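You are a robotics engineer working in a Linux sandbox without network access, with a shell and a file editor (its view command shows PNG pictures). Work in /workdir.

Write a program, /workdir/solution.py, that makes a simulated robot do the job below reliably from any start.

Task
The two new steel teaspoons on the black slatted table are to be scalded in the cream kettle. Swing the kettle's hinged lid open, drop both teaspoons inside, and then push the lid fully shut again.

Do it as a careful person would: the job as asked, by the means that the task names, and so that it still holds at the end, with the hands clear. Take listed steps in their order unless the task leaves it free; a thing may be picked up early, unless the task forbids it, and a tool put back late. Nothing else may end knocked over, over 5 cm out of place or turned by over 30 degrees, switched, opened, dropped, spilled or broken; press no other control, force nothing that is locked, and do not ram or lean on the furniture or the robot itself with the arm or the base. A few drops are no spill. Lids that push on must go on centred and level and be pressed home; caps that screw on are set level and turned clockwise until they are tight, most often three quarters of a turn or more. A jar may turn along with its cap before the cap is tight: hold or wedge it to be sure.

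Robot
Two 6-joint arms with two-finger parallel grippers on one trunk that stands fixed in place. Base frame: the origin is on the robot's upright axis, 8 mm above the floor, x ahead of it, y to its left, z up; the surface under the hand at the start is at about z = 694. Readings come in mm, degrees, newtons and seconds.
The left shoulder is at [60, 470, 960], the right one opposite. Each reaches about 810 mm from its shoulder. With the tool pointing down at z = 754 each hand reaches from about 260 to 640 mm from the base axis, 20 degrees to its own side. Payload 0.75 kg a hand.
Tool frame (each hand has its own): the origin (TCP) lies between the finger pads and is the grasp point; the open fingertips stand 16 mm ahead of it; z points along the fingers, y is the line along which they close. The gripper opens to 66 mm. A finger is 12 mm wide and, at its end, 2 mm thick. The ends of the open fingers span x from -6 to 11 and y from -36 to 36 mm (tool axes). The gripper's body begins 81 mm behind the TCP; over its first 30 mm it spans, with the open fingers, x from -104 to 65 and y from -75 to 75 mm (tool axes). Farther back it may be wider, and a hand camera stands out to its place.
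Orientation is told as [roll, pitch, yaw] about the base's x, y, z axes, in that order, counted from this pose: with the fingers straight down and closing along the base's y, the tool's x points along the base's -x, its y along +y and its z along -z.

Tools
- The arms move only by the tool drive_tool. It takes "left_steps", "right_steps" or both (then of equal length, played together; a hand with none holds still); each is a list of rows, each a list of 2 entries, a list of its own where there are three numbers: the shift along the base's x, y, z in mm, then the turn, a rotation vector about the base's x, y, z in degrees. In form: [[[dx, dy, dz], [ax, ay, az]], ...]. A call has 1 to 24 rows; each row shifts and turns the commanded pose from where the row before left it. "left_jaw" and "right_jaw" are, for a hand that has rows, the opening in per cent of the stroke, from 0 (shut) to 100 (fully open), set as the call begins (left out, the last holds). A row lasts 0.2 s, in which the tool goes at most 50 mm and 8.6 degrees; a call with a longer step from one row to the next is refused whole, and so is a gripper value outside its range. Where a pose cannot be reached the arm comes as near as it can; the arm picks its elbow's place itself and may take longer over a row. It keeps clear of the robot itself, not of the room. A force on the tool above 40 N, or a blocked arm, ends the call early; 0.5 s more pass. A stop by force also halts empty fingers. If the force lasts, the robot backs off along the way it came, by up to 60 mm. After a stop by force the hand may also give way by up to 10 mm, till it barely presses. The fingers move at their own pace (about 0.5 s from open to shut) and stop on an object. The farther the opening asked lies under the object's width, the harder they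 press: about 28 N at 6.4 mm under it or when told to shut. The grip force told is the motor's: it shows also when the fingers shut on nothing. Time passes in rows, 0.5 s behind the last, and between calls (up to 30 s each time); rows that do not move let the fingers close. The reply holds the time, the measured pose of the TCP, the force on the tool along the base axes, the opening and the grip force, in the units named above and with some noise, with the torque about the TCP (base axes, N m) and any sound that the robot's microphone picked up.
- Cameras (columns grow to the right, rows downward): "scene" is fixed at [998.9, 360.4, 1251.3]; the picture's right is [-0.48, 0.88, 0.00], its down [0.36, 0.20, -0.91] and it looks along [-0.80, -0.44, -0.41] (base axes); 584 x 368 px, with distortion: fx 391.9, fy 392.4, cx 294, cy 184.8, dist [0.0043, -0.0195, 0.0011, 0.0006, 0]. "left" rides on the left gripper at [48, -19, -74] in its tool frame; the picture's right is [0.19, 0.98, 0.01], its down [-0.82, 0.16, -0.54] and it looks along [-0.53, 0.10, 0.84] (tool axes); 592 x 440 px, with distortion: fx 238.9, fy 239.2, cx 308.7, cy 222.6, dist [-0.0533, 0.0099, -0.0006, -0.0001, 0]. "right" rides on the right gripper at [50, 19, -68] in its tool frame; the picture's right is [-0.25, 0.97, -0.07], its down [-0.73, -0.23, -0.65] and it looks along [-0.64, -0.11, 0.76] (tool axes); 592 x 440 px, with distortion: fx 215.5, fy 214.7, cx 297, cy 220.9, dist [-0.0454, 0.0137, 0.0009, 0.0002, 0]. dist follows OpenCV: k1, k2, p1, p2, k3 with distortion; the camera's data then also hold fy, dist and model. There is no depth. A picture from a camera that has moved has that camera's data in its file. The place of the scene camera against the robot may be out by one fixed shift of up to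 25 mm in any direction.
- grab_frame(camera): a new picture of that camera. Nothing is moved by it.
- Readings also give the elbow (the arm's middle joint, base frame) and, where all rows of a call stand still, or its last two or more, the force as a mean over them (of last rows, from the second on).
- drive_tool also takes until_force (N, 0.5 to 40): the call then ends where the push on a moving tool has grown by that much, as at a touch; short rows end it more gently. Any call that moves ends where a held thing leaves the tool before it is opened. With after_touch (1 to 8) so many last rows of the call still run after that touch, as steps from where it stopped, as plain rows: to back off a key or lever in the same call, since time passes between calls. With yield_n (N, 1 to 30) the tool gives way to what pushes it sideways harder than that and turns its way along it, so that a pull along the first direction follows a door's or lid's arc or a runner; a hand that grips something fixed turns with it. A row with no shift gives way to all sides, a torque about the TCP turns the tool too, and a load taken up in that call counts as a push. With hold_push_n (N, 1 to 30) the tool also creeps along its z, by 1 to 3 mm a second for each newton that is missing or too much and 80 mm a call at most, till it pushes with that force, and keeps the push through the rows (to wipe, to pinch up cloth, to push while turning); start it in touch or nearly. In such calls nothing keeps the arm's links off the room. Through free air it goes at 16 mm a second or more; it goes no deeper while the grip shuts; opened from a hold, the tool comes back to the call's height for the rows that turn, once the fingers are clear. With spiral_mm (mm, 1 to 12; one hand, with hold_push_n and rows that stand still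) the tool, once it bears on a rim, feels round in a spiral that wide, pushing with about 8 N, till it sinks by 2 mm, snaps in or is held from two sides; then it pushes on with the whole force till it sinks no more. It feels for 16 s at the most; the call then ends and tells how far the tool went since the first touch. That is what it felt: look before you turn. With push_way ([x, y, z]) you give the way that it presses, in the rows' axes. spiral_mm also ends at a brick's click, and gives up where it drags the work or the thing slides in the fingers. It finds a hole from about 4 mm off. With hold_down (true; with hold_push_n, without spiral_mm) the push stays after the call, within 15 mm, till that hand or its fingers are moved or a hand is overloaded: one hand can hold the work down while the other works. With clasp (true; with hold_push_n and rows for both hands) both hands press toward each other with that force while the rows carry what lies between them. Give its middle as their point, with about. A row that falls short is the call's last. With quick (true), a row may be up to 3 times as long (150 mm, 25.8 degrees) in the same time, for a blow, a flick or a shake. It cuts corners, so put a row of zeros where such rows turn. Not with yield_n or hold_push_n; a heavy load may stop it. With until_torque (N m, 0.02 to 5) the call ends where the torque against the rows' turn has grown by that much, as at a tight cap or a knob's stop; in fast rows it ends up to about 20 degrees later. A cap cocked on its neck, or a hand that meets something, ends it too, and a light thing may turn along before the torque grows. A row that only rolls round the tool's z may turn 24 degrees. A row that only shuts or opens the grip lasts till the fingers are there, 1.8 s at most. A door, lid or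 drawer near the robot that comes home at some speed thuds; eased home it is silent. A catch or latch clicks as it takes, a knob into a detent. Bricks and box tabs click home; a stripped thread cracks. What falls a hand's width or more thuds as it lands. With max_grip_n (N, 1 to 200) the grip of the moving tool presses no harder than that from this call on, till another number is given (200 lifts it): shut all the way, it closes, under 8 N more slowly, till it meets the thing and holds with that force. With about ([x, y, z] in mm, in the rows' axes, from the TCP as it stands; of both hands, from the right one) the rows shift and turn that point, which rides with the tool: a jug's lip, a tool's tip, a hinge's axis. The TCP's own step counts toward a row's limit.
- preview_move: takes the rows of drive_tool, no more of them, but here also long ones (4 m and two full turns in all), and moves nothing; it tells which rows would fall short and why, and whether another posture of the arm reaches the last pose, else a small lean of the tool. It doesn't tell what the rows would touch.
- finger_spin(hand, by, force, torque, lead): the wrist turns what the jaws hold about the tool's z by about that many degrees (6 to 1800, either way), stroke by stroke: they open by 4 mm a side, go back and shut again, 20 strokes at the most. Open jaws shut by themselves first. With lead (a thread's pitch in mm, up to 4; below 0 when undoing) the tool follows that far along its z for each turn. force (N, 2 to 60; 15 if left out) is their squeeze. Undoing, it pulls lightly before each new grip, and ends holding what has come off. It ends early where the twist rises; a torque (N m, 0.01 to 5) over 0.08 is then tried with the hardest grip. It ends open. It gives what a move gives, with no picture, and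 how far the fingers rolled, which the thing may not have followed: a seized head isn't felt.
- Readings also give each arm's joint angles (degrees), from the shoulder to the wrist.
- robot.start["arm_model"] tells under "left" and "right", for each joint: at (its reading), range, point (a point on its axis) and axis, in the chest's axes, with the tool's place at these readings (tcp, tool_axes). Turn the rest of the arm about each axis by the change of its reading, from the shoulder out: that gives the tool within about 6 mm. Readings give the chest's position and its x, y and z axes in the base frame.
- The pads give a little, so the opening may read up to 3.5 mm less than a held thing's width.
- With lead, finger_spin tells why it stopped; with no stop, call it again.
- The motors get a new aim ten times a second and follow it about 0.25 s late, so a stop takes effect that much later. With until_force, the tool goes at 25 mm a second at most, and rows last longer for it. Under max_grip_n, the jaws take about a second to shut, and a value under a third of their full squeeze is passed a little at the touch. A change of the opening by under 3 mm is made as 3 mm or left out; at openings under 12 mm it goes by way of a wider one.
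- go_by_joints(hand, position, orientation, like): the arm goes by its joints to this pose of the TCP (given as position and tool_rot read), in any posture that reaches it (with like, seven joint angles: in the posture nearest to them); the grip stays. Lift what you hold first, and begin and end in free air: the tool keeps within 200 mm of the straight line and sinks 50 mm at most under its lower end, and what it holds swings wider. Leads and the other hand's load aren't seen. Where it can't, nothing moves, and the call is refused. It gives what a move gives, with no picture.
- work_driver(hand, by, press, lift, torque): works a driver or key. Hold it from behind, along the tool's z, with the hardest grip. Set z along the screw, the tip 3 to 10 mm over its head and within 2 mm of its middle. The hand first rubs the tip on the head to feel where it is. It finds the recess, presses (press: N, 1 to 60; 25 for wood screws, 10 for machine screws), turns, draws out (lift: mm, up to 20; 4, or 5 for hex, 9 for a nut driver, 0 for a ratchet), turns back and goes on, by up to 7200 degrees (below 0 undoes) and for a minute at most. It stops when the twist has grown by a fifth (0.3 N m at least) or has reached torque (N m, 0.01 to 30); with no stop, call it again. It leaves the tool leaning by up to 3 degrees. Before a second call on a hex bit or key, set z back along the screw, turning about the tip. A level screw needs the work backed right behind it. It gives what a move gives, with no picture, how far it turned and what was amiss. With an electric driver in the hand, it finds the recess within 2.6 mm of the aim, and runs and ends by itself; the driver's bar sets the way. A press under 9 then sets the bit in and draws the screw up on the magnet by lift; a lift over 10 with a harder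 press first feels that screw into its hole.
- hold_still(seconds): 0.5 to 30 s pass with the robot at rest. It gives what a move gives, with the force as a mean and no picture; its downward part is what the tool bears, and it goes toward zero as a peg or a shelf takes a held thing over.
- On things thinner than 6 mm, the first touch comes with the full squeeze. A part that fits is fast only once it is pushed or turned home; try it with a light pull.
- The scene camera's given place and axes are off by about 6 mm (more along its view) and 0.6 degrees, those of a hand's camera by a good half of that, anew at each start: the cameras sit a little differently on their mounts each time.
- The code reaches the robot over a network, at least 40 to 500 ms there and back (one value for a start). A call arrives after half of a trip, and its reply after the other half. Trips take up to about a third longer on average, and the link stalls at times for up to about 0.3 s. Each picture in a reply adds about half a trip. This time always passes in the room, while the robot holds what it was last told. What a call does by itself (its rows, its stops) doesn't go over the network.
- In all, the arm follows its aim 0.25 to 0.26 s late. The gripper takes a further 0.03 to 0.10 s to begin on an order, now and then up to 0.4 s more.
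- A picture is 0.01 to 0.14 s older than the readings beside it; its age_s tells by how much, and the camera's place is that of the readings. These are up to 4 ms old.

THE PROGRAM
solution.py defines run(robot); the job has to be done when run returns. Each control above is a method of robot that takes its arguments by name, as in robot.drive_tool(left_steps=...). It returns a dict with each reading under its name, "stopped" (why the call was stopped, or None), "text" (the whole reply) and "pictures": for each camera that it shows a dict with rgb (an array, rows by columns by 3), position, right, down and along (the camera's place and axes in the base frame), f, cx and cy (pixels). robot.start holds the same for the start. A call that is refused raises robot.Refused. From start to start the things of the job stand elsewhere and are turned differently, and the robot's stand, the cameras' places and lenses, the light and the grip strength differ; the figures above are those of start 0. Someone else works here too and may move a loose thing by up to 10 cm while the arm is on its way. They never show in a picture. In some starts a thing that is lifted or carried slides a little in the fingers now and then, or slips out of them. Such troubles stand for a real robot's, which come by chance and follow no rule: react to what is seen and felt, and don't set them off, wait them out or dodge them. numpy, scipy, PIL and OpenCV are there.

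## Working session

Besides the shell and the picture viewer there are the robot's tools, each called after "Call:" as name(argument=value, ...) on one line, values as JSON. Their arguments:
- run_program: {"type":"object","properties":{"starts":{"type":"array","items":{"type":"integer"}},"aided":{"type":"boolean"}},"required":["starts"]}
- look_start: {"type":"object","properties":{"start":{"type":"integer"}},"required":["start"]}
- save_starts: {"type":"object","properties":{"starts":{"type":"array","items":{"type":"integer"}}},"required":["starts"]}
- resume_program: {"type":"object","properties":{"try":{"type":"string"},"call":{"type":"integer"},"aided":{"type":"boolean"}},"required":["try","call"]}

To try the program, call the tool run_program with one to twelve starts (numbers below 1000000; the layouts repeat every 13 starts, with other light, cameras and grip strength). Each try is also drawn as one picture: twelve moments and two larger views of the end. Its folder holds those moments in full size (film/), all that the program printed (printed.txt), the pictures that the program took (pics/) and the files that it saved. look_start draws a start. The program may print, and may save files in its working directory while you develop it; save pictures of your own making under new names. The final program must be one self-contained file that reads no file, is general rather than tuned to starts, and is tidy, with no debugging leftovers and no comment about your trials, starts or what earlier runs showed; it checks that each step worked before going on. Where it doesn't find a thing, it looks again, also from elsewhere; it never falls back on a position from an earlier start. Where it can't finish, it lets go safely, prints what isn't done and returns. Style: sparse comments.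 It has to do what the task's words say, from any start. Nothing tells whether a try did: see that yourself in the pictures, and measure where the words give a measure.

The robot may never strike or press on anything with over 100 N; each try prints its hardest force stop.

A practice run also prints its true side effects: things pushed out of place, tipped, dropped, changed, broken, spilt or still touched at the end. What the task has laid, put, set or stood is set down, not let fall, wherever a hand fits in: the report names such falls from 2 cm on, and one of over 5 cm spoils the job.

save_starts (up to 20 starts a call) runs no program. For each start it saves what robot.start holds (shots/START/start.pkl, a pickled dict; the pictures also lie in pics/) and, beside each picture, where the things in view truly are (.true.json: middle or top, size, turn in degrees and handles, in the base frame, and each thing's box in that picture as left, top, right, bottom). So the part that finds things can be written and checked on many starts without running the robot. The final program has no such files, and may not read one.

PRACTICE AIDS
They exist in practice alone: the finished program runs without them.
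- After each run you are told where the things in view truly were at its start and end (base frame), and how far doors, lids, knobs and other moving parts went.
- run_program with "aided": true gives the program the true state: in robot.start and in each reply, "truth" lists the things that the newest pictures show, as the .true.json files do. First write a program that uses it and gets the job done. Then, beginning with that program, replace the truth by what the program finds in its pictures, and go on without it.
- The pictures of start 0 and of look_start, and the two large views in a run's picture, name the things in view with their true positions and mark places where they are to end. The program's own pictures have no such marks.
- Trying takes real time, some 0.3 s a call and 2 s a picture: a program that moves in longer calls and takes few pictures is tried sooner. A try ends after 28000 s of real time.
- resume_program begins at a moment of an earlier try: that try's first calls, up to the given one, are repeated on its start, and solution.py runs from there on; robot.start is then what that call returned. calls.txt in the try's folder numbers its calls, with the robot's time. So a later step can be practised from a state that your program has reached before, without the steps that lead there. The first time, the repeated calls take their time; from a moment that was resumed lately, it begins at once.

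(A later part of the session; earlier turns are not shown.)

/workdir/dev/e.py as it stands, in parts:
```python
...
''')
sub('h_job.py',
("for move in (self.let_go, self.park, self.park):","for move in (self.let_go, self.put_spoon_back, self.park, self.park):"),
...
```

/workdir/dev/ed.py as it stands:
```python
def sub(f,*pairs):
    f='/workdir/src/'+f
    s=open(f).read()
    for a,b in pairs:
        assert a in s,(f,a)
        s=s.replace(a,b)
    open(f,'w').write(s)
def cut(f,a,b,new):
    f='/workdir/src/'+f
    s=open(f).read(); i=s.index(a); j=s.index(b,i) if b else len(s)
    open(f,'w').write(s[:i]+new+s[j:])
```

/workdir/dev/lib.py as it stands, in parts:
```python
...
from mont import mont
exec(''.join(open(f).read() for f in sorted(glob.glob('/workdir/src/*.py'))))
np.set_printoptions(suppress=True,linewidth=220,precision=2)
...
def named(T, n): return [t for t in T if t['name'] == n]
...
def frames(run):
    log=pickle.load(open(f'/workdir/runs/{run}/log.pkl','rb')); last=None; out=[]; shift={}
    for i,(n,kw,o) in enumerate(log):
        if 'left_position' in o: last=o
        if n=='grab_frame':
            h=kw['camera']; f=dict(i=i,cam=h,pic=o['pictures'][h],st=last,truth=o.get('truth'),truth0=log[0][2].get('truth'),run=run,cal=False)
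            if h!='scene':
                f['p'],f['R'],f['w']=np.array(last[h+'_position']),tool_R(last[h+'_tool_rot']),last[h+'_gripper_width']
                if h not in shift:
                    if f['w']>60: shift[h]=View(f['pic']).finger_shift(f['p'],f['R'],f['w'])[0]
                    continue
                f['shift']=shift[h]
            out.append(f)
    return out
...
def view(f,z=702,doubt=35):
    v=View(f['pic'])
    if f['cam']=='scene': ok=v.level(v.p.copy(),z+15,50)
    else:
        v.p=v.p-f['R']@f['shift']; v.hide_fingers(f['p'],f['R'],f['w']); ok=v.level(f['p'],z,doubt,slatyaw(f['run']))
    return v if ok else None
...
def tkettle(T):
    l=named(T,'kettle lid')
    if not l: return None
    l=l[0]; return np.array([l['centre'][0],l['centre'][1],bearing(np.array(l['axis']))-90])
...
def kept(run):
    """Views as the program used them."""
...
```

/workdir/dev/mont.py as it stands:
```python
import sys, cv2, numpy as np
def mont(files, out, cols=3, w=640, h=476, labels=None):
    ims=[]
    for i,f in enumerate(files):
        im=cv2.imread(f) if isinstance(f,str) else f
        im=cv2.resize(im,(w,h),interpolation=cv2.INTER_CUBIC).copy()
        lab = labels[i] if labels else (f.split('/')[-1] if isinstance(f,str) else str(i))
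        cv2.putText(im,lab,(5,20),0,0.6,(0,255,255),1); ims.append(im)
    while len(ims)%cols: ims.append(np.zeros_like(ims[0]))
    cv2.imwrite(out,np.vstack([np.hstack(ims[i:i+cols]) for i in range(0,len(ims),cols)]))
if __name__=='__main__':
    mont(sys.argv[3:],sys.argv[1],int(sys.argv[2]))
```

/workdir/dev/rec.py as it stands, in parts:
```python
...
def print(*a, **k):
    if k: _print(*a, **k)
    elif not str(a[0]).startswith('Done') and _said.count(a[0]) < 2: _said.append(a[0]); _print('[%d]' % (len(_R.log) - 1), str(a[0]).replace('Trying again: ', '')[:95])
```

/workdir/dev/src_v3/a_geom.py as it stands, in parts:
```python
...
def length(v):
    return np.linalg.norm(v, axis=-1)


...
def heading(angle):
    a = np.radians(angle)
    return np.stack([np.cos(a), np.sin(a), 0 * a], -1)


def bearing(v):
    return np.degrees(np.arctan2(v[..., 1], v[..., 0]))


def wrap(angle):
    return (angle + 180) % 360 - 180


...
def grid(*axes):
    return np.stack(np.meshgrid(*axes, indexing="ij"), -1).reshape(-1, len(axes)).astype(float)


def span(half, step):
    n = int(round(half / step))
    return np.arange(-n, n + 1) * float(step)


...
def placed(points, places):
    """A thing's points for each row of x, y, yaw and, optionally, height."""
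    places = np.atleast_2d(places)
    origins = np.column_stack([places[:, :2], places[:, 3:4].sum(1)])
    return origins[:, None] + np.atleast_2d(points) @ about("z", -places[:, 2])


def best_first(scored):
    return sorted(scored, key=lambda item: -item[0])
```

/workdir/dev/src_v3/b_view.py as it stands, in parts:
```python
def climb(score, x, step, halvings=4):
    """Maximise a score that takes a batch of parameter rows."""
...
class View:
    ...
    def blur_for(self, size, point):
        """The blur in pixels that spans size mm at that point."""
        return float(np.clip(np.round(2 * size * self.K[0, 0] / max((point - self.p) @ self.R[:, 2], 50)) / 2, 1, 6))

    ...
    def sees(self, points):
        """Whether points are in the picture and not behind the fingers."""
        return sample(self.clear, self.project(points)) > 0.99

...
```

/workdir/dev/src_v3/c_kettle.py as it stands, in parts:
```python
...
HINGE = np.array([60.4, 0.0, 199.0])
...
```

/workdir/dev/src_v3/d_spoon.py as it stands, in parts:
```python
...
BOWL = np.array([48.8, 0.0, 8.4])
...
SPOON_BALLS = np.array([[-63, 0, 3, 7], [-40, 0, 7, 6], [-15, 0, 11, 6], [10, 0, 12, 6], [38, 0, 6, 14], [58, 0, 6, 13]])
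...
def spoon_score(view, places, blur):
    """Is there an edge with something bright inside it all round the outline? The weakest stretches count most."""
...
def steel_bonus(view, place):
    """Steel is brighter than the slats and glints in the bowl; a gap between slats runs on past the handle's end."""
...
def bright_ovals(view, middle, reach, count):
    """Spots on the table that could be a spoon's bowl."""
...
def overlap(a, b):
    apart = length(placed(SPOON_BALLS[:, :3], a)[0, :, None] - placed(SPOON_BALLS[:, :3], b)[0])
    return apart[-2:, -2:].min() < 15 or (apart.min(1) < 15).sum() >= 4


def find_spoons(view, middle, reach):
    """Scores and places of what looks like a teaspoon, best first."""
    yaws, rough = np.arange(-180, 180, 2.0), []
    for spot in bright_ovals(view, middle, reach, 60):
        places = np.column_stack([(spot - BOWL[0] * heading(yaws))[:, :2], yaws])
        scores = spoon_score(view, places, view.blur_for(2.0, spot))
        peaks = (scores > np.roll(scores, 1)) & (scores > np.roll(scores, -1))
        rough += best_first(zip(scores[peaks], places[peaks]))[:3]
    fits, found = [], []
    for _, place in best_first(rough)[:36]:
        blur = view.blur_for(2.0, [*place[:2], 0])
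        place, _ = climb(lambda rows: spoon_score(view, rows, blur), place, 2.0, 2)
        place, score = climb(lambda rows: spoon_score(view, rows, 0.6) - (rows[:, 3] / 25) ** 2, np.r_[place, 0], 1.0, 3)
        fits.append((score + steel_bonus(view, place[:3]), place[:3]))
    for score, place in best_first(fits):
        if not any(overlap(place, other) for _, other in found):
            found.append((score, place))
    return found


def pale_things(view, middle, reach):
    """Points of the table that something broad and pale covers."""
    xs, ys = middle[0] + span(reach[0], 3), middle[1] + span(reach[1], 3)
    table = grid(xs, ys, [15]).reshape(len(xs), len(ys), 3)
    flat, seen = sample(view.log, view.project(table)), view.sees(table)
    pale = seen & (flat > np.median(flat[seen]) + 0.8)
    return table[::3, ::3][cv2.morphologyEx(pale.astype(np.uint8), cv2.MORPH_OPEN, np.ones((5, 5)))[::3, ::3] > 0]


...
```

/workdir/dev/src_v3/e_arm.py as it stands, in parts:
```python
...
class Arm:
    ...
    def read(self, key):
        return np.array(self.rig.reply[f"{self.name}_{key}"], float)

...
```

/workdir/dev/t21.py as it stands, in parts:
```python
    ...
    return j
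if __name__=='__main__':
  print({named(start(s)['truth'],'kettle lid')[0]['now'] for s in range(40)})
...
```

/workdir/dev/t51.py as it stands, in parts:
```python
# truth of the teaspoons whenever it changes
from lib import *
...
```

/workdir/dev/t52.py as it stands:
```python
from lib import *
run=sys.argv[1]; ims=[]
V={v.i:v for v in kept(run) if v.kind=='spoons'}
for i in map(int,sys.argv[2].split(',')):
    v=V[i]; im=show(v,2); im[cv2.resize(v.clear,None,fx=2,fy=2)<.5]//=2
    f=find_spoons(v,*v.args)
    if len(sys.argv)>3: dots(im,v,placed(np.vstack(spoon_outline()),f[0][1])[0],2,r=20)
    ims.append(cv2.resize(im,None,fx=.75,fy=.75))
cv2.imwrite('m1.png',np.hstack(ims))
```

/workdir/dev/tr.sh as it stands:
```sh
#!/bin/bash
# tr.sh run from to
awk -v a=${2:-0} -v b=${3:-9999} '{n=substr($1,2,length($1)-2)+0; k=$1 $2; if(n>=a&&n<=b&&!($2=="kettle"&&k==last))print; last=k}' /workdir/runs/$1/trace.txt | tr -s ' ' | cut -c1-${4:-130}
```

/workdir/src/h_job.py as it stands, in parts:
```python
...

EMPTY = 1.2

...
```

View /workdir/dev/m1.png

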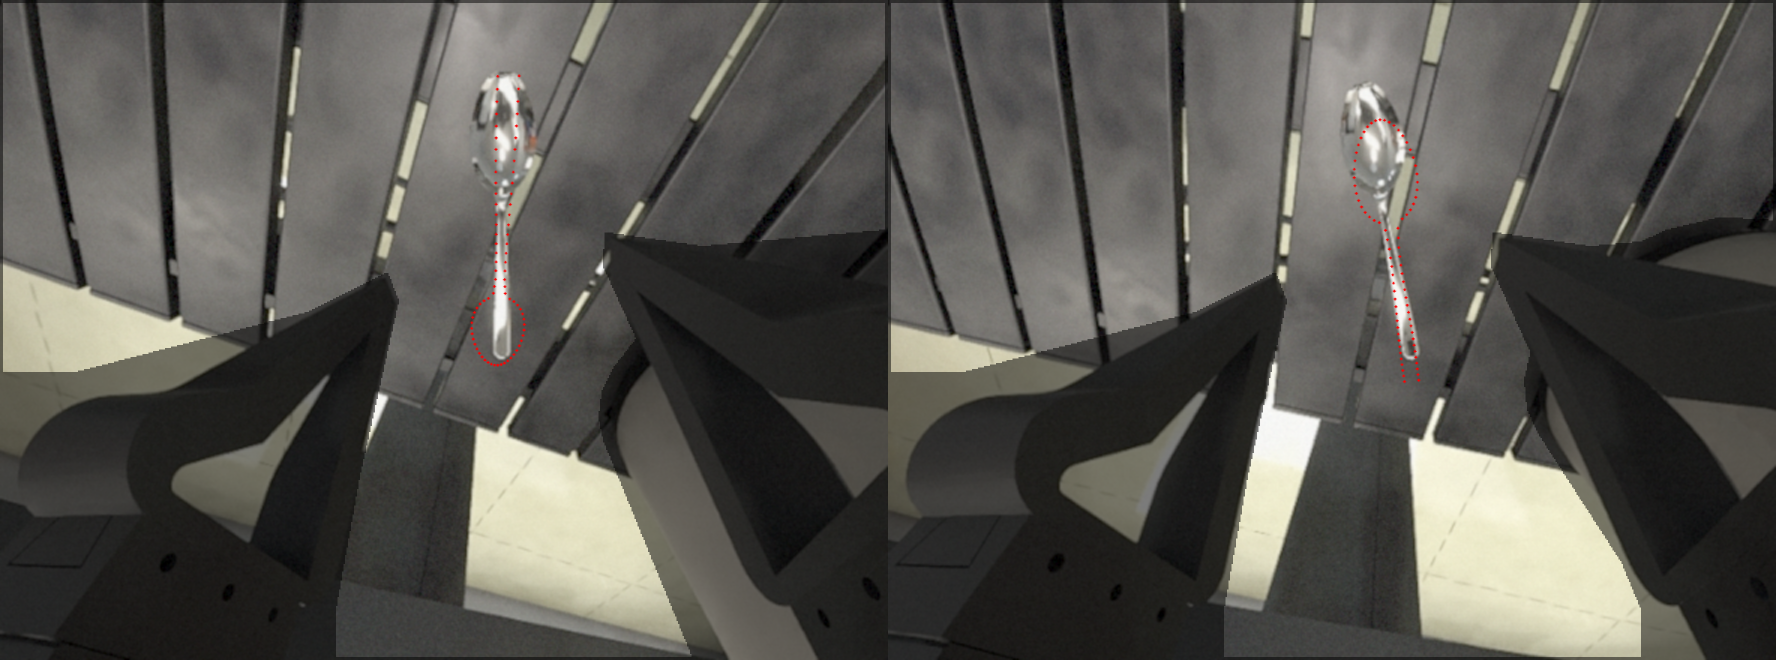

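```bash
cd /workdir/dev && cat > t53.py <<'EOF'
# spoon finder against a fit seeded at the truth
from lib import *
from multiprocessing import Pool
def seeded(v,t):
    best=None
    for d in grid(span(8,8),span(8,8),[0]):
        place=t+d; blur=v.blur_for(2.0,[*place[:2],0])
        place,_=climb(lambda r:spoon_score(v,r,blur),place,2.0,2)
        place,s=climb(lambda r:spoon_score(v,r,0.6)-(r[:,3]/25)**2,np.r_[place,0],1.0,3)
        if best is None or s>best[0]: best=(s,place)
    return best[0],steel_bonus(v,best[1][:3]),best[1]
def job(run):
    out=[]
    for v in kept(run):
        if v.kind!='spoons': continue
        f=find_spoons(v,*v.args); T=[np.array([*t['centre'][:2],t['yaw']],float) for t in named(v.truth,'teaspoon')]
        k=named(v.truth,'kettle lid')
        T=[t for t in T if v.sees(placed(SPOON_BALLS[:,:3],t)).all() and (v.k is None or length(t[:2]-v.k[:2])>75)]
        close=v.args[1][0]<200
        rows=[]
        for t in T:
            if close and length(t[:2]-v.args[0][:2])>110: continue
            s,b,p=seeded(v,t)
            got=max([sc for sc,pl in f if length(pl[:2]-p[:2])<5 and abs(wrap(pl[2]-p[2]))<5],default=0)
            rows.append((s,b,got,p))
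        allT=[np.array([*t['centre'][:2],t['yaw']],float) for t in named(v.truth,'teaspoon')]
        false=max([sc for sc,pl in f if pl[0]<630 and not any(length(pl[:2]-t[:2])<20 and abs(wrap(pl[2]-t[2]))<12 for t in allT)],default=0)
        out.append((v.name,'close' if close else 'scene' if v.cam=='scene' else 'far',rows,false))
    return out
if __name__=='__main__':
    runs=[os.path.basename(d) for g in sys.argv[2:] for d in sorted(glob.glob('/workdir/runs/'+g))]
    R=sum(Pool(2).map(job,runs),[]); pickle.dump(R,open(sys.argv[1],'wb'))
    for kind in('close','far','scene'):
        rows=[(r[0]+r[1],r[2],r[0],n) for n,k,rs,f in R if k==kind for r in rs]
        print(kind,len(rows),'seeded',np.percentile([r[0] for r in rows],[0,5,20,50]),'false',np.percentile([f for n,k,rs,f in R if k==kind],[50,90,97,100]))
        print('  missed',[(n,round(s,2),round(g,2)) for s,g,_,n in rows if g<s-.1])
        print('  low',[(n,round(s,2),round(e,2)) for s,g,e,n in sorted(rows)[:5]])
EOF
export OMP_NUM_THREADS=1; time python t53.py sp1.pkl '020_*' '021_*'
```

```text
close 46 seeded [0.72 0.75 0.85 1.01] false [0.51 0.64 0.65 1.1 ]
  missed [('021/35.102', np.float64(0.72), 0), ('021/35.141', np.float64(0.74), 0), ('021/35.157', np.float64(0.76), 0), ('021/35.173', np.float64(0.76), 0), ('021/35.198', np.float64(0.75), 0)]
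  low [('021/35.102', np.float64(0.72), 0.46), ('021/35.141', np.float64(0.74), 0.48), ('021/35.198', np.float64(0.75), 0.47), ('021/35.157', np.float64(0.76), 0.49), ('021/35.173', np.float64(0.76), 0.5)]
far 50 seeded [0.59 0.71 0.85 1.  ] false [0.55 0.63 0.65 0.69]
  missed [('021/35.37', np.float64(0.85), 0)]
  low [('021/26.160', np.float64(0.59), 0.35), ('021/28.137', np.float64(0.64), 0.36), ('020/20.35', np.float64(0.71), 0.38), ('021/33.34', np.float64(0.72), 0.38), ('021/26.169', np.float64(0.74), 0.43)]
scene 42 seeded [0.39 0.46 0.64 0.81] false [0.46 0.57 0.61 0.74]
  missed [('020/19.33', np.float64(0.39), 0), ('021/17.167', np.float64(0.64), 0), ('021/26.33', np.float64(0.68), 0), ('021/26.33', np.float64(0.64), 0), ('021/27.33', np.float64(0.72), 0), ('021/29.34', np.float64(0.58), 0), ('021/29.111', np.float64(0.56), 0), ('021/31.33', np.float64(0.73), 0), ('021/33.132', np.float64(0.58), 0), ('021/34.32', np.float64(0.46), 0), ('021/35.35', np.float64(0.8), 0), ('021/35.35', np.float64(0.6), 0), ('021/35.134', np.float64(0.83), 0), ('021/35.150', np.float64(0.82), 0), ('021/35.166', np.float64(0.81), 0), ('021/35.191', np.float64(0.85), 0)]
  low [('020/19.33', np.float64(0.39), 0.12), ('021/34.32', np.float64(0.46), 0.17), ('020/19.33', np.float64(0.46), 0.24), ('021/32.36', np.float64(0.51), 0.34), ('021/29.111', np.float64(0.56), 0.2)]
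real	0m59.971s
user	1m43.749s
sys	0m2.881s
```

```bash
cd /workdir/dev && python - <<'EOF'
from ed import *
cut('d_spoon.py','def find_spoons(','def pale_things','''def fit_spoon(view, place):
    blur = view.blur_for(2.0, [*place[:2], 0])
    place, _ = climb(lambda rows: spoon_score(view, rows, blur), place, 2.0, 2)
    place, score = climb(lambda rows: spoon_score(view, rows, 0.6) - (rows[:, 3] / 25) ** 2, np.r_[place, 0], 1.0, 3)
    return score + steel_bonus(view, place[:3]), place[:3]


def find_spoons(view, middle, reach):
    """Scores and places of what looks like a teaspoon, best first. The best fits are also tried slid along and reversed."""
    yaws, rough, found = np.arange(-180, 180, 2.0), [], []
    for spot in bright_ovals(view, middle, reach, 60):
        places = np.column_stack([(spot - BOWL[0] * heading(yaws))[:, :2], yaws])
        scores = spoon_score(view, places, view.blur_for(2.0, spot))
        peaks = (scores > np.roll(scores, 1)) & (scores > np.roll(scores, -1))
        rough += best_first(zip(scores[peaks], places[peaks]))[:3]
    fits = [fit_spoon(view, place) for _, place in best_first(rough)[:36]]
    for (_, place), slide, flip in product(distinct(fits)[:3], span(16, 8), (0, 180)):
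        fits.append(fit_spoon(view, place + slide * heading(place[2]) + [0, 0, flip]))
    return distinct(fits)


''')
sub('d_spoon.py',('''    yaws, rough, found = np.arange(-180, 180, 2.0), [], []''','''    yaws, rough = np.arange(-180, 180, 2.0), []'''),
('''def fit_spoon(''','''def distinct(fits):
    kept = []
    for score, place in best_first(fits):
        if not any(overlap(place, other) for _, other in kept):
            kept.append((score, place))
    return kept


def fit_spoon('''))
EOF
export OMP_NUM_THREADS=1; time python t53.py sp2.pkl '020_*' '021_*' | sed 's/np.float64//g'; python -c "
import pickle
R=pickle.load(open('sp2.pkl','rb'))
print([(n,k,round(float(f),2)) for n,k,rs,f in R if f>.66])"
```

```text
close 46 seeded [0.72 0.75 0.85 1.01] false [0.51 0.6  0.65 1.1 ]
  missed []
  low [('021/35.102', (0.72), 0.46), ('021/35.141', (0.74), 0.48), ('021/35.198', (0.75), 0.47), ('021/35.157', (0.76), 0.49), ('021/35.173', (0.76), 0.5)]
far 50 seeded [0.59 0.71 0.85 1.  ] false [0.56 0.63 0.65 0.69]
  missed [('021/26.160', (0.59), 0)]
  low [('021/26.160', (0.59), 0.35), ('021/28.137', (0.64), 0.36), ('020/20.35', (0.71), 0.38), ('021/33.34', (0.72), 0.38), ('021/26.169', (0.74), 0.43)]
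scene 42 seeded [0.39 0.46 0.64 0.81] false [0.47 0.57 0.61 0.75]
  missed [('020/19.33', (0.39), 0), ('020/19.33', (0.46), 0), ('021/17.167', (0.64), 0), ('021/26.33', (0.64), 0), ('021/27.33', (0.72), 0), ('021/29.34', (0.58), 0), ('021/29.111', (0.56), 0), ('021/34.32', (0.46), 0), ('021/35.35', (0.6), 0)]
  low [('020/19.33', (0.39), 0.12), ('021/34.32', (0.46), 0.17), ('020/19.33', (0.46), 0.24), ('021/32.36', (0.51), 0.34), ('021/29.111', (0.56), 0.2)]
[('020/19.117', 'close', 1.1), ('021/26.165', 'far', 0.69), ('021/37.35', 'scene', 0.75)]
real	1m26.021s
user	2m31.352s
sys	0m2.786s
```

```bash
cd /workdir/dev && ./tr.sh 020_start19 117 117 250; ./tr.sh 021_start26 152 190 210 | grep -vE "learn|kettle|settle"; python t52.py 021_start26 160,165 1
```

```text
[117] learn right [ 0.8 -0.2 0.2 -3.7 -0.9 -0.8] [ 0.1 -0.2 -0. ] [ 0.5 -1.5 693.9] res [-0. -0.3 0. ] -1.0
[117] spoons right ((1.10 [463.4 -68.6 -22.2]) (0.48 [ 482.2 -72.7 -175. ]) (0.45 [ 483.6 -21.7 -175.8]) (0.38 [521.7 -70.3 172. ])) [([485.0, -84.0], -17.0), ([435.0, -203.0], 115.0)]
[152] > open_lid 
[156] spoons scene ((0.69 [332. 195.8 32.8]) (0.41 [238.5 146.2 20.5]) (0.41 [284.5 46.5 90. ]) (0.39 [ 396.9 12.7 -163.8])) [([380.0, -72.0], -17.0), ([328.0, 203.0], 33.0)]
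[160] spoons left ((0.59 [331.8 195.6 31.5]) (0.51 [577.1 38. 9.8]) (0.51 [430.2 73.2 -3. ]) (0.47 [559.7 92.1 179.2])) [([380.0, -72.0], -17.0), ([328.0, 203.0], 33.0)]
[165] spoons right ((0.69 [ 566. -199.4 -174.2]) (0.62 [ 568.2 -251.2 180.2]) (0.55 [ 576.4 -305.7 180. ]) (0.49 [ 358.2 -223.5 -2. ])) [([328.0, 203.0], 33.0)]
[169] spoons left ((0.74 [334. 198. 32.2]) (0.52 [ 360.9 184.7 -174. ]) (0.46 [561.3 314. 12.8]) (0.45 [576.3 96.8 14.2])) [([328.0, 203.0], 33.0)]
[169] survey ([334. 198. 32.2] [ 566. -199.4 -174.2])
[171] spoons left ((0.93 [334.1 196.7 29.8]) (0.41 [298.6 179.3 10.5]) (0.31 [ 355.6 194.4 -137.5]) (0.27 [ 504.1 243.8 -168. ])) [([328.0, 203.0], 33.0)]
[171] > pick left [0. 0. 0. 0.] [334.1 196.7 29.8]
[178] > deliver left
[189] > shut_lid 
```

View /workdir/dev/m1.png

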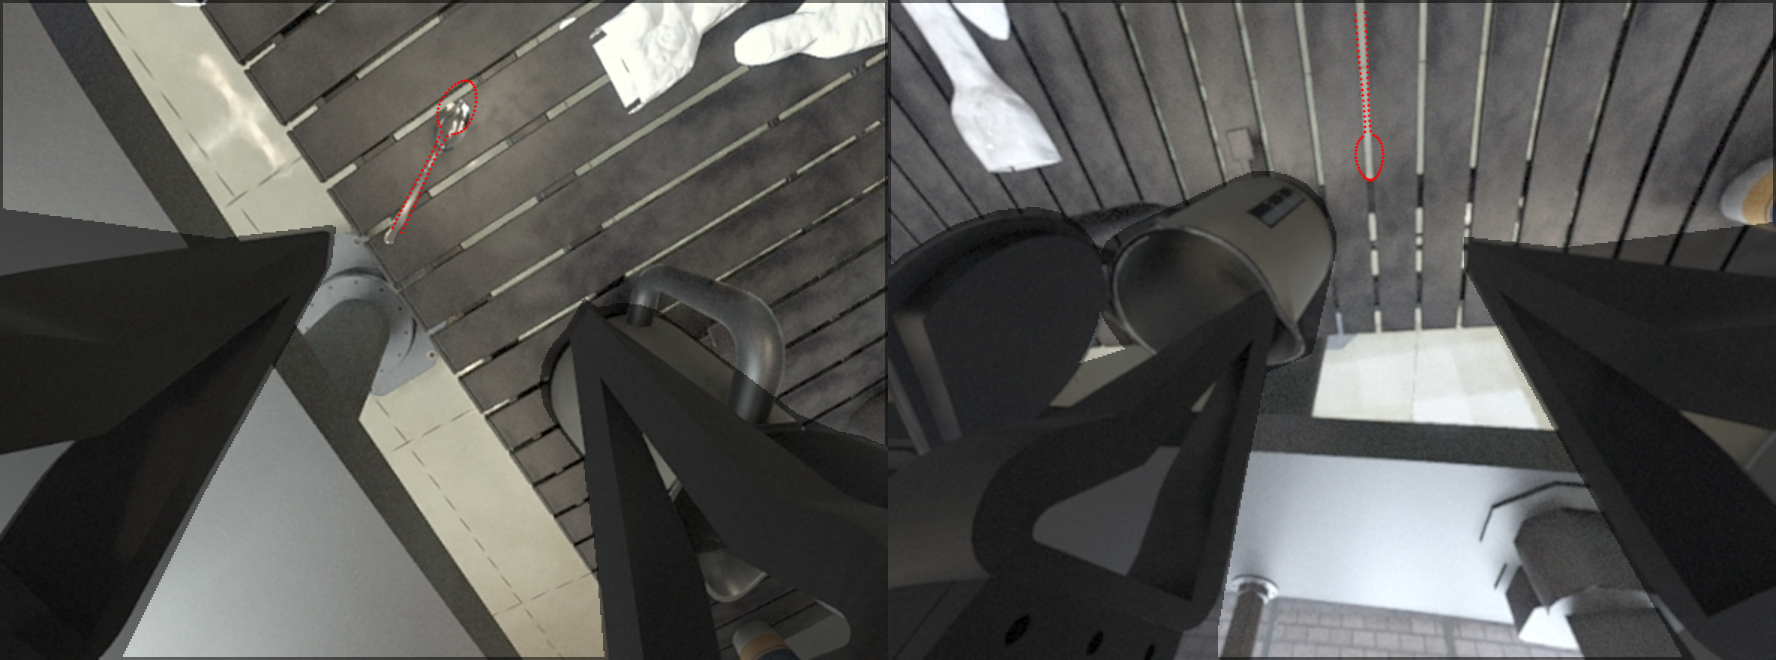

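```bash
cd /workdir/dev && cat > ver.py <<'EOF'
# per try: releases, sounds, tilt, top force reading, last true places of spoons against the kettle
from lib import *
for d in sorted(glob.glob('/workdir/runs/'+sys.argv[1])):
    log=pickle.load(open(d+'/log.pkl','rb')); ev=[]; tilt=0; F=0; prev=log[0][2]; k=None; inside=0; lastT=None
    for i,(n,kw,o) in enumerate(log):
        T=o.get('truth') or []
        tilt=max([tilt]+[t['tilt'] for t in named(T,'kettle')])
        l=named(T,'kettle lid')
        if l: yaw=bearing(np.array(l[0]['axis']))-90; k=np.array(l[0]['pivot'])-HINGE[0]*heading(yaw)
        sp=[np.array(t['centre'])-k for t in named(T,'teaspoon')] if k is not None else []
        if any(length(s[:2])>70 or s[2]>-60 for s in sp): lastT=i
        inside=max(inside,sum(length(s[:2])<70 and s[2]<-60 for s in sp))
        if o.get('heard'): ev.append(f"{i}:{o['heard']}")
        if 'left_position' in o:
            for h in('left','right'):
                F=max(F,length(o[h+'_wrist_force']))
                if kw.get(h+'_jaw',0)>20 and 1.2<prev[h+'_gripper_width']<12.5: ev.append(f"{i}:{'drop' if o[h+'_position'][2]>850 else 'lay'}({prev[h+'_gripper_width']})")
            prev=o
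    print(os.path.basename(d),'tilt',tilt,'F %.0f'%F,'in',inside,'last outside',lastT,'of',len(log),' '.join(ev))
EOF
python ver.py '021_*'
```

```text
021_start17 tilt 1 F 34 in 2 last outside 187 of 250 142:thud 142:drop(5.9) 188:thud 188:drop(5.6) 220:click
021_start26 tilt 2 F 31 in 1 last outside 187 of 243 151:thud 151:drop(5.9) 188:thud 188:drop(5.3) 215:click
021_start27 tilt 3 F 27 in 2 last outside 143 of 200 120:thud 120:drop(5.8) 144:thud 144:drop(6.2) 171:click
021_start28 tilt 1 F 27 in 2 last outside 178 of 238 155:thud 155:drop(5.8) 179:thud 179:drop(5.4) 211:click
021_start29 tilt 3 F 28 in 2 last outside 155 of 190 133:thud 133:drop(5.5) 156:thud 156:drop(5.5) 184:click
021_start31 tilt 2 F 38 in 2 last outside 133 of 166 111:thud 111:drop(5.7) 134:thud 134:drop(5.7) 160:click
021_start32 tilt 1 F 28 in 2 last outside 143 of 185 117:thud 117:drop(5.5) 144:thud 144:drop(2.0) 177:click
021_start33 tilt 2 F 28 in 1 last outside 151 of 185 107:thud 107:drop(5.6) 152:thud 152:drop(5.6) 179:click
021_start34 tilt 1 F 29 in 2 last outside 150 of 177 124:thud 124:drop(5.7) 151:thud 151:drop(5.5) 171:click
021_start35 tilt 1 F 25 in 2 last outside 213 of 254 125:thud 125:drop(5.5) 180:lay(6.0) 214:thud 214:drop(1.3) 241:click
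021_start36 tilt 2 F 29 in 2 last outside 167 of 219 140:thud 140:drop(6.0) 168:thud 168:drop(5.4) 194:click
021_start37 tilt 2 F 31 in 2 last outside 155 of 218 132:thud 132:drop(5.5) 156:thud 156:drop(1.7) 184:click
```

```bash
cd /workdir/dev && cat > t54.py <<'EOF'
from lib import *
E=[]
for d in sorted(glob.glob('/workdir/runs/01[789]_*')+glob.glob('/workdir/runs/02*')):
    log=pickle.load(open(d+'/log.pkl','rb'))
    for h in('left','right'):
        seq=None
        for i,(n,kw,o) in enumerate(log):
            if h+'_position' not in o: continue
            if h+'_jaw' in kw:
                if seq:
                    if low and min(seq)<4 or low and max(seq)>7: print(os.path.basename(d),h,i0,seq[:14])
                    if not low and max(seq)<3: E+=seq
                seq=[] if kw[h+'_jaw']==0 else None; low=o[h+'_position'][2]<760; i0=i
            if seq is not None: seq.append(o[h+'_gripper_width'])
print(np.unique(E,return_counts=True))
EOF
python t54.py
```

```text
017_start0 left 149 [5.6, 0.0, 0.0, 0.0]
018_start5 left 91 [5.9, 0.0, 0.0, 0.0, 0.0]
018_start6 right 210 [2.0, 2.0, 1.8, 1.8, 1.8, 1.8, 1.8, 1.8, 1.8]
019_start13 left 112 [5.7, 0.0, 0.0, 0.0, 0.0]
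019_start14 left 88 [0.0]
019_start24 left 99 [5.1, 1.8, 1.8, 1.8, 1.8, 1.8, 1.8, 1.8, 1.8, 1.8]
020_start19 right 129 [1.9, 1.9, 1.9, 1.9, 1.9, 1.9, 1.9, 1.9]
020_start20 left 101 [0.0]
020_start20 left 140 [17.3]
021_start17 left 156 [0.0]
021_start26 left 117 [0.0]
021_start28 right 124 [6.0, 0.0, 0.0, 0.0, 0.0]
021_start29 left 99 [5.8, 0.0, 0.0, 0.0, 0.0, 0.0]
021_start32 left 133 [3.7, 2.0, 2.0, 2.0, 2.0, 2.0, 2.0, 2.0, 2.0, 2.0]
021_start33 left 122 [0.0]
021_start35 right 205 [1.3, 1.3, 1.3, 1.3, 1.3, 1.3, 1.3, 1.3]
021_start37 left 145 [1.7, 1.7, 1.7, 1.7, 1.7, 1.7, 1.7, 1.7, 1.7, 1.7]
(array([0.]), array([2068]))
```

```bash
cd /workdir/dev && python - <<'EOF'
from ed import *
sub('h_job.py',('EMPTY = 1.2','EMPTY = 0.4'))
EOF
cat > style.py <<'EOF'
import glob,re,ast,collections
src=''.join(open(f).read() for f in sorted(glob.glob('/workdir/src/*.py')))
for f in sorted(glob.glob('/workdir/src/*.py')):
    for i,l in enumerate(open(f),1):
        if len(l.rstrip('\n'))>120: print(f[13:],i,l.rstrip())
c=collections.Counter(re.findall(r'[A-Za-z_]\w*',re.sub(r'""".*?"""|#[^\n]*','',src,flags=re.S)))
names=set()
for n in ast.walk(ast.parse(src)):
    if isinstance(n,(ast.FunctionDef,ast.ClassDef)): names.add(n.name)
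    if isinstance(n,ast.Name) and isinstance(n.ctx,ast.Store): names.add(n.id)
    if isinstance(n,ast.Attribute) and isinstance(n.ctx,ast.Store): names.add(n.attr)
    if isinstance(n,ast.FunctionDef):
        st={x.id for x in ast.walk(n) if isinstance(x,ast.Name) and isinstance(x.ctx,ast.Store)}|{a.arg for a in n.args.args}
        ld={x.id for x in ast.walk(n) if isinstance(x,ast.Name) and isinstance(x.ctx,ast.Load)}
        if st-ld-{'_','self'}: print('unused local',n.name,st-ld)
print('unused',[n for n in names if c[n]<2])
EOF
python style.py
```

```text
b_view.py 89         """How much better than chance each short line in space lies along an edge of the picture; 0 where it is hidden."""
b_view.py 188         v = least_squares(residuals, [0, 0, 0, tries[best, 1], phase, 1], x_scale=[0.2, 0.2, 0.2, 1, 1, 0.3], max_nfev=40).x
c_kettle.py 27         return Kettle(*(self.p + share * (other.p - self.p))[:2], self.yaw + share * wrap(other.yaw - self.yaw), self.lid)
c_kettle.py 73     fixed = [ring(57.3 + 26.4 * outer, 180 + a, np.outer(199 - 5.4 * outer, UP)), ring(56.9 + 19.7 * inner, 180 + a, RIM * UP),
c_kettle.py 77     moving = [ring(58.4, np.linspace(-138, 138, 50), [-1.4, 0, 199.8]), ring(10.3, np.linspace(0, 360, 25), KNOB + 2 * UP),
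c_kettle.py 129             places = places[np.maximum(length(places[:, :2] - places[0, :2]), np.abs(wrap(places[:, 2] - places[0, 2]))) > 12]
d_spoon.py 7 SPOON_HANDLE = np.array([[-68, -55, -35, -15, 5, 15, 25], [4.4, 4.4, 4, 3, 2.3, 2.3, 3.2], [2.6, 4.7, 8.2, 12, 13, 13.5, 10]])
d_spoon.py 8 SPOON_BALLS = np.array([[-63, 0, 3, 7], [-40, 0, 7, 6], [-15, 0, 11, 6], [10, 0, 12, 6], [38, 0, 6, 14], [58, 0, 6, 13]])
d_spoon.py 37     inside, outside = ([BOWL + (bowl - BOWL) * scale for scale in scales] for scales in ((0.2, 0.45, 0.7, 0.9), (1.35, 1.6)))
d_spoon.py 41     runs_on = view.support(*(placed(points, place + grid([0], [0], span(2, 0.5))) for points in beyond), 1.0).mean(1).max()
d_spoon.py 42     return np.clip(bright, -0.2, 0.4) @ [0.3, 0.15] + 0.45 * min(level(inside, 95) - level(inside, 40), 0.6) - 0.35 * max(runs_on, 0)
d_spoon.py 59         shape = cv2.fillPoly(np.zeros((33, 33), np.uint8), [(16 * rim).astype(np.int32)], 255, cv2.LINE_AA, 4) / np.float32(255)
d_spoon.py 87     """Scores and places of what looks like a teaspoon, best first. The best fits are also tried slid along and reversed."""
d_spoon.py 118             weight = sum(max([score - 0.5 for score, other in found if same_spoon(place, other)], default=0) for found in sightings)
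e_arm.py 43         return self.read("position"), Rotation.from_euler("xyz", self.read("tool_rot"), degrees=True).as_matrix() @ pointing(0)
e_arm.py 99         v = least_squares(residuals, np.r_[self.offsets, self.mount_turn, 0], loss="soft_l1", x_scale=np.r_[DOUBTS, 10]).x
e_arm.py 123         platform = np.hypot(np.maximum(middles[..., 0] - PLATFORM_FRONT, 0), z - np.clip(z, PLATFORM_BOTTOM, PLATFORM_TOP))
e_arm.py 204             obstacles = lambda points: self.rig.from_things(points, self), lambda points: points[..., 2] - CLUTTER_HEIGHT
e_arm.py 216             return bool(len(self.load)) * (0.1 * np.maximum(z - max(p[2], self.p[2]), 0) + np.maximum(TABLE_FRONT + 40 - x, 0))
e_arm.py 225             cost = length(first - start) + length(second - end) + risk(first) + risk((first + second) / 2) + risk(second)
f_plan.py 34     """The tool on the knob. A hold is its turn on the knob, its lean against the lid, and how that changes as the lid opens."""
f_plan.py 102             sweep = [puller.joints(*knob_pose(kettle, hold, angle, back)) for angle, back in ((0, 0), (LID_AJAR, 0), (0, 50))]
f_plan.py 126     """The nearest free place at which both arms can open the kettle and, if possible, the far one can fill it; or None."""
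f_plan.py 184     return cost + pose_cost(arm, p + 40 * UP, R, obstacle, SPOON_OPENING) + ((hold[..., 1:] / [40, 40, 18]) ** 2).sum(-1)
f_plan.py 192         cost = spoon_cost(arm, place, holds, obstacle) + np.minimum(pose_cost(arm, *spoon_look_pose(place, holds), obstacle, STROKE), 3)
f_plan.py 199     yaw, lean, spin = grid(bearing(kettle.p - arm.shoulder) + span(90, 15), np.arange(20, 91, 10), np.arange(-180, 180, 15)).T
f_plan.py 226     cost += np.min([spoon_cost(taker, places, other, kettle.distance) for other in grid([0, 180], [0], span(15, 15), [0])], 0)
g_rig.py 107             return np.minimum(self.kettle.distance(points) - 30, points[..., 2] - 110) if self.kettle else points[..., 2] - 320
g_rig.py 121         outline = kettle.p + np.vstack([top_outline(kettle.lid)[0][::6], np.linspace([70, 0, 180], [125, 0, 170], 5)]) @ kettle.R.T
g_rig.py 125             return sees(outline).mean(1) - ((np.degrees(np.arcsin(toward[:, 2])) - rise) / 45) ** 2 - 0.15 * toward @ kettle.R[:, 0]
g_rig.py 155         score, place, _ = find_kettle(self.scene_view(), self.kettle.p, [44, 44], self.kettle.yaw + span(6, 6), [[self.kettle.lid]])
g_rig.py 211             return [(score, place) for score, place in find_spoons(view, *SPOON_AREA) if score > SPOON_GLIMPSED and place[0] < 630]
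g_rig.py 222             view = self.look_at(target, 380, lambda cameras, sees: sees(cells) * clear_sight(cameras, cells, self.kettle) @ need / need.sum())
h_job.py 160                 view = self.look_at(place * [1, 1, 0], 240, lambda cameras, sees: sees(spoon).mean(1) * clear_sight(cameras, spoon, self.kettle).mean(1), [arm])
h_job.py 162             found = [(score - length(seen[:2] - place[:2]) / 500, seen) for score, seen in find_spoons(view, place, [170, 170])
h_job.py 212         """Drop the held spoon in, or lay it ready for the other arm. It stays held if the kettle has moved meanwhile."""
unused ['run']
```

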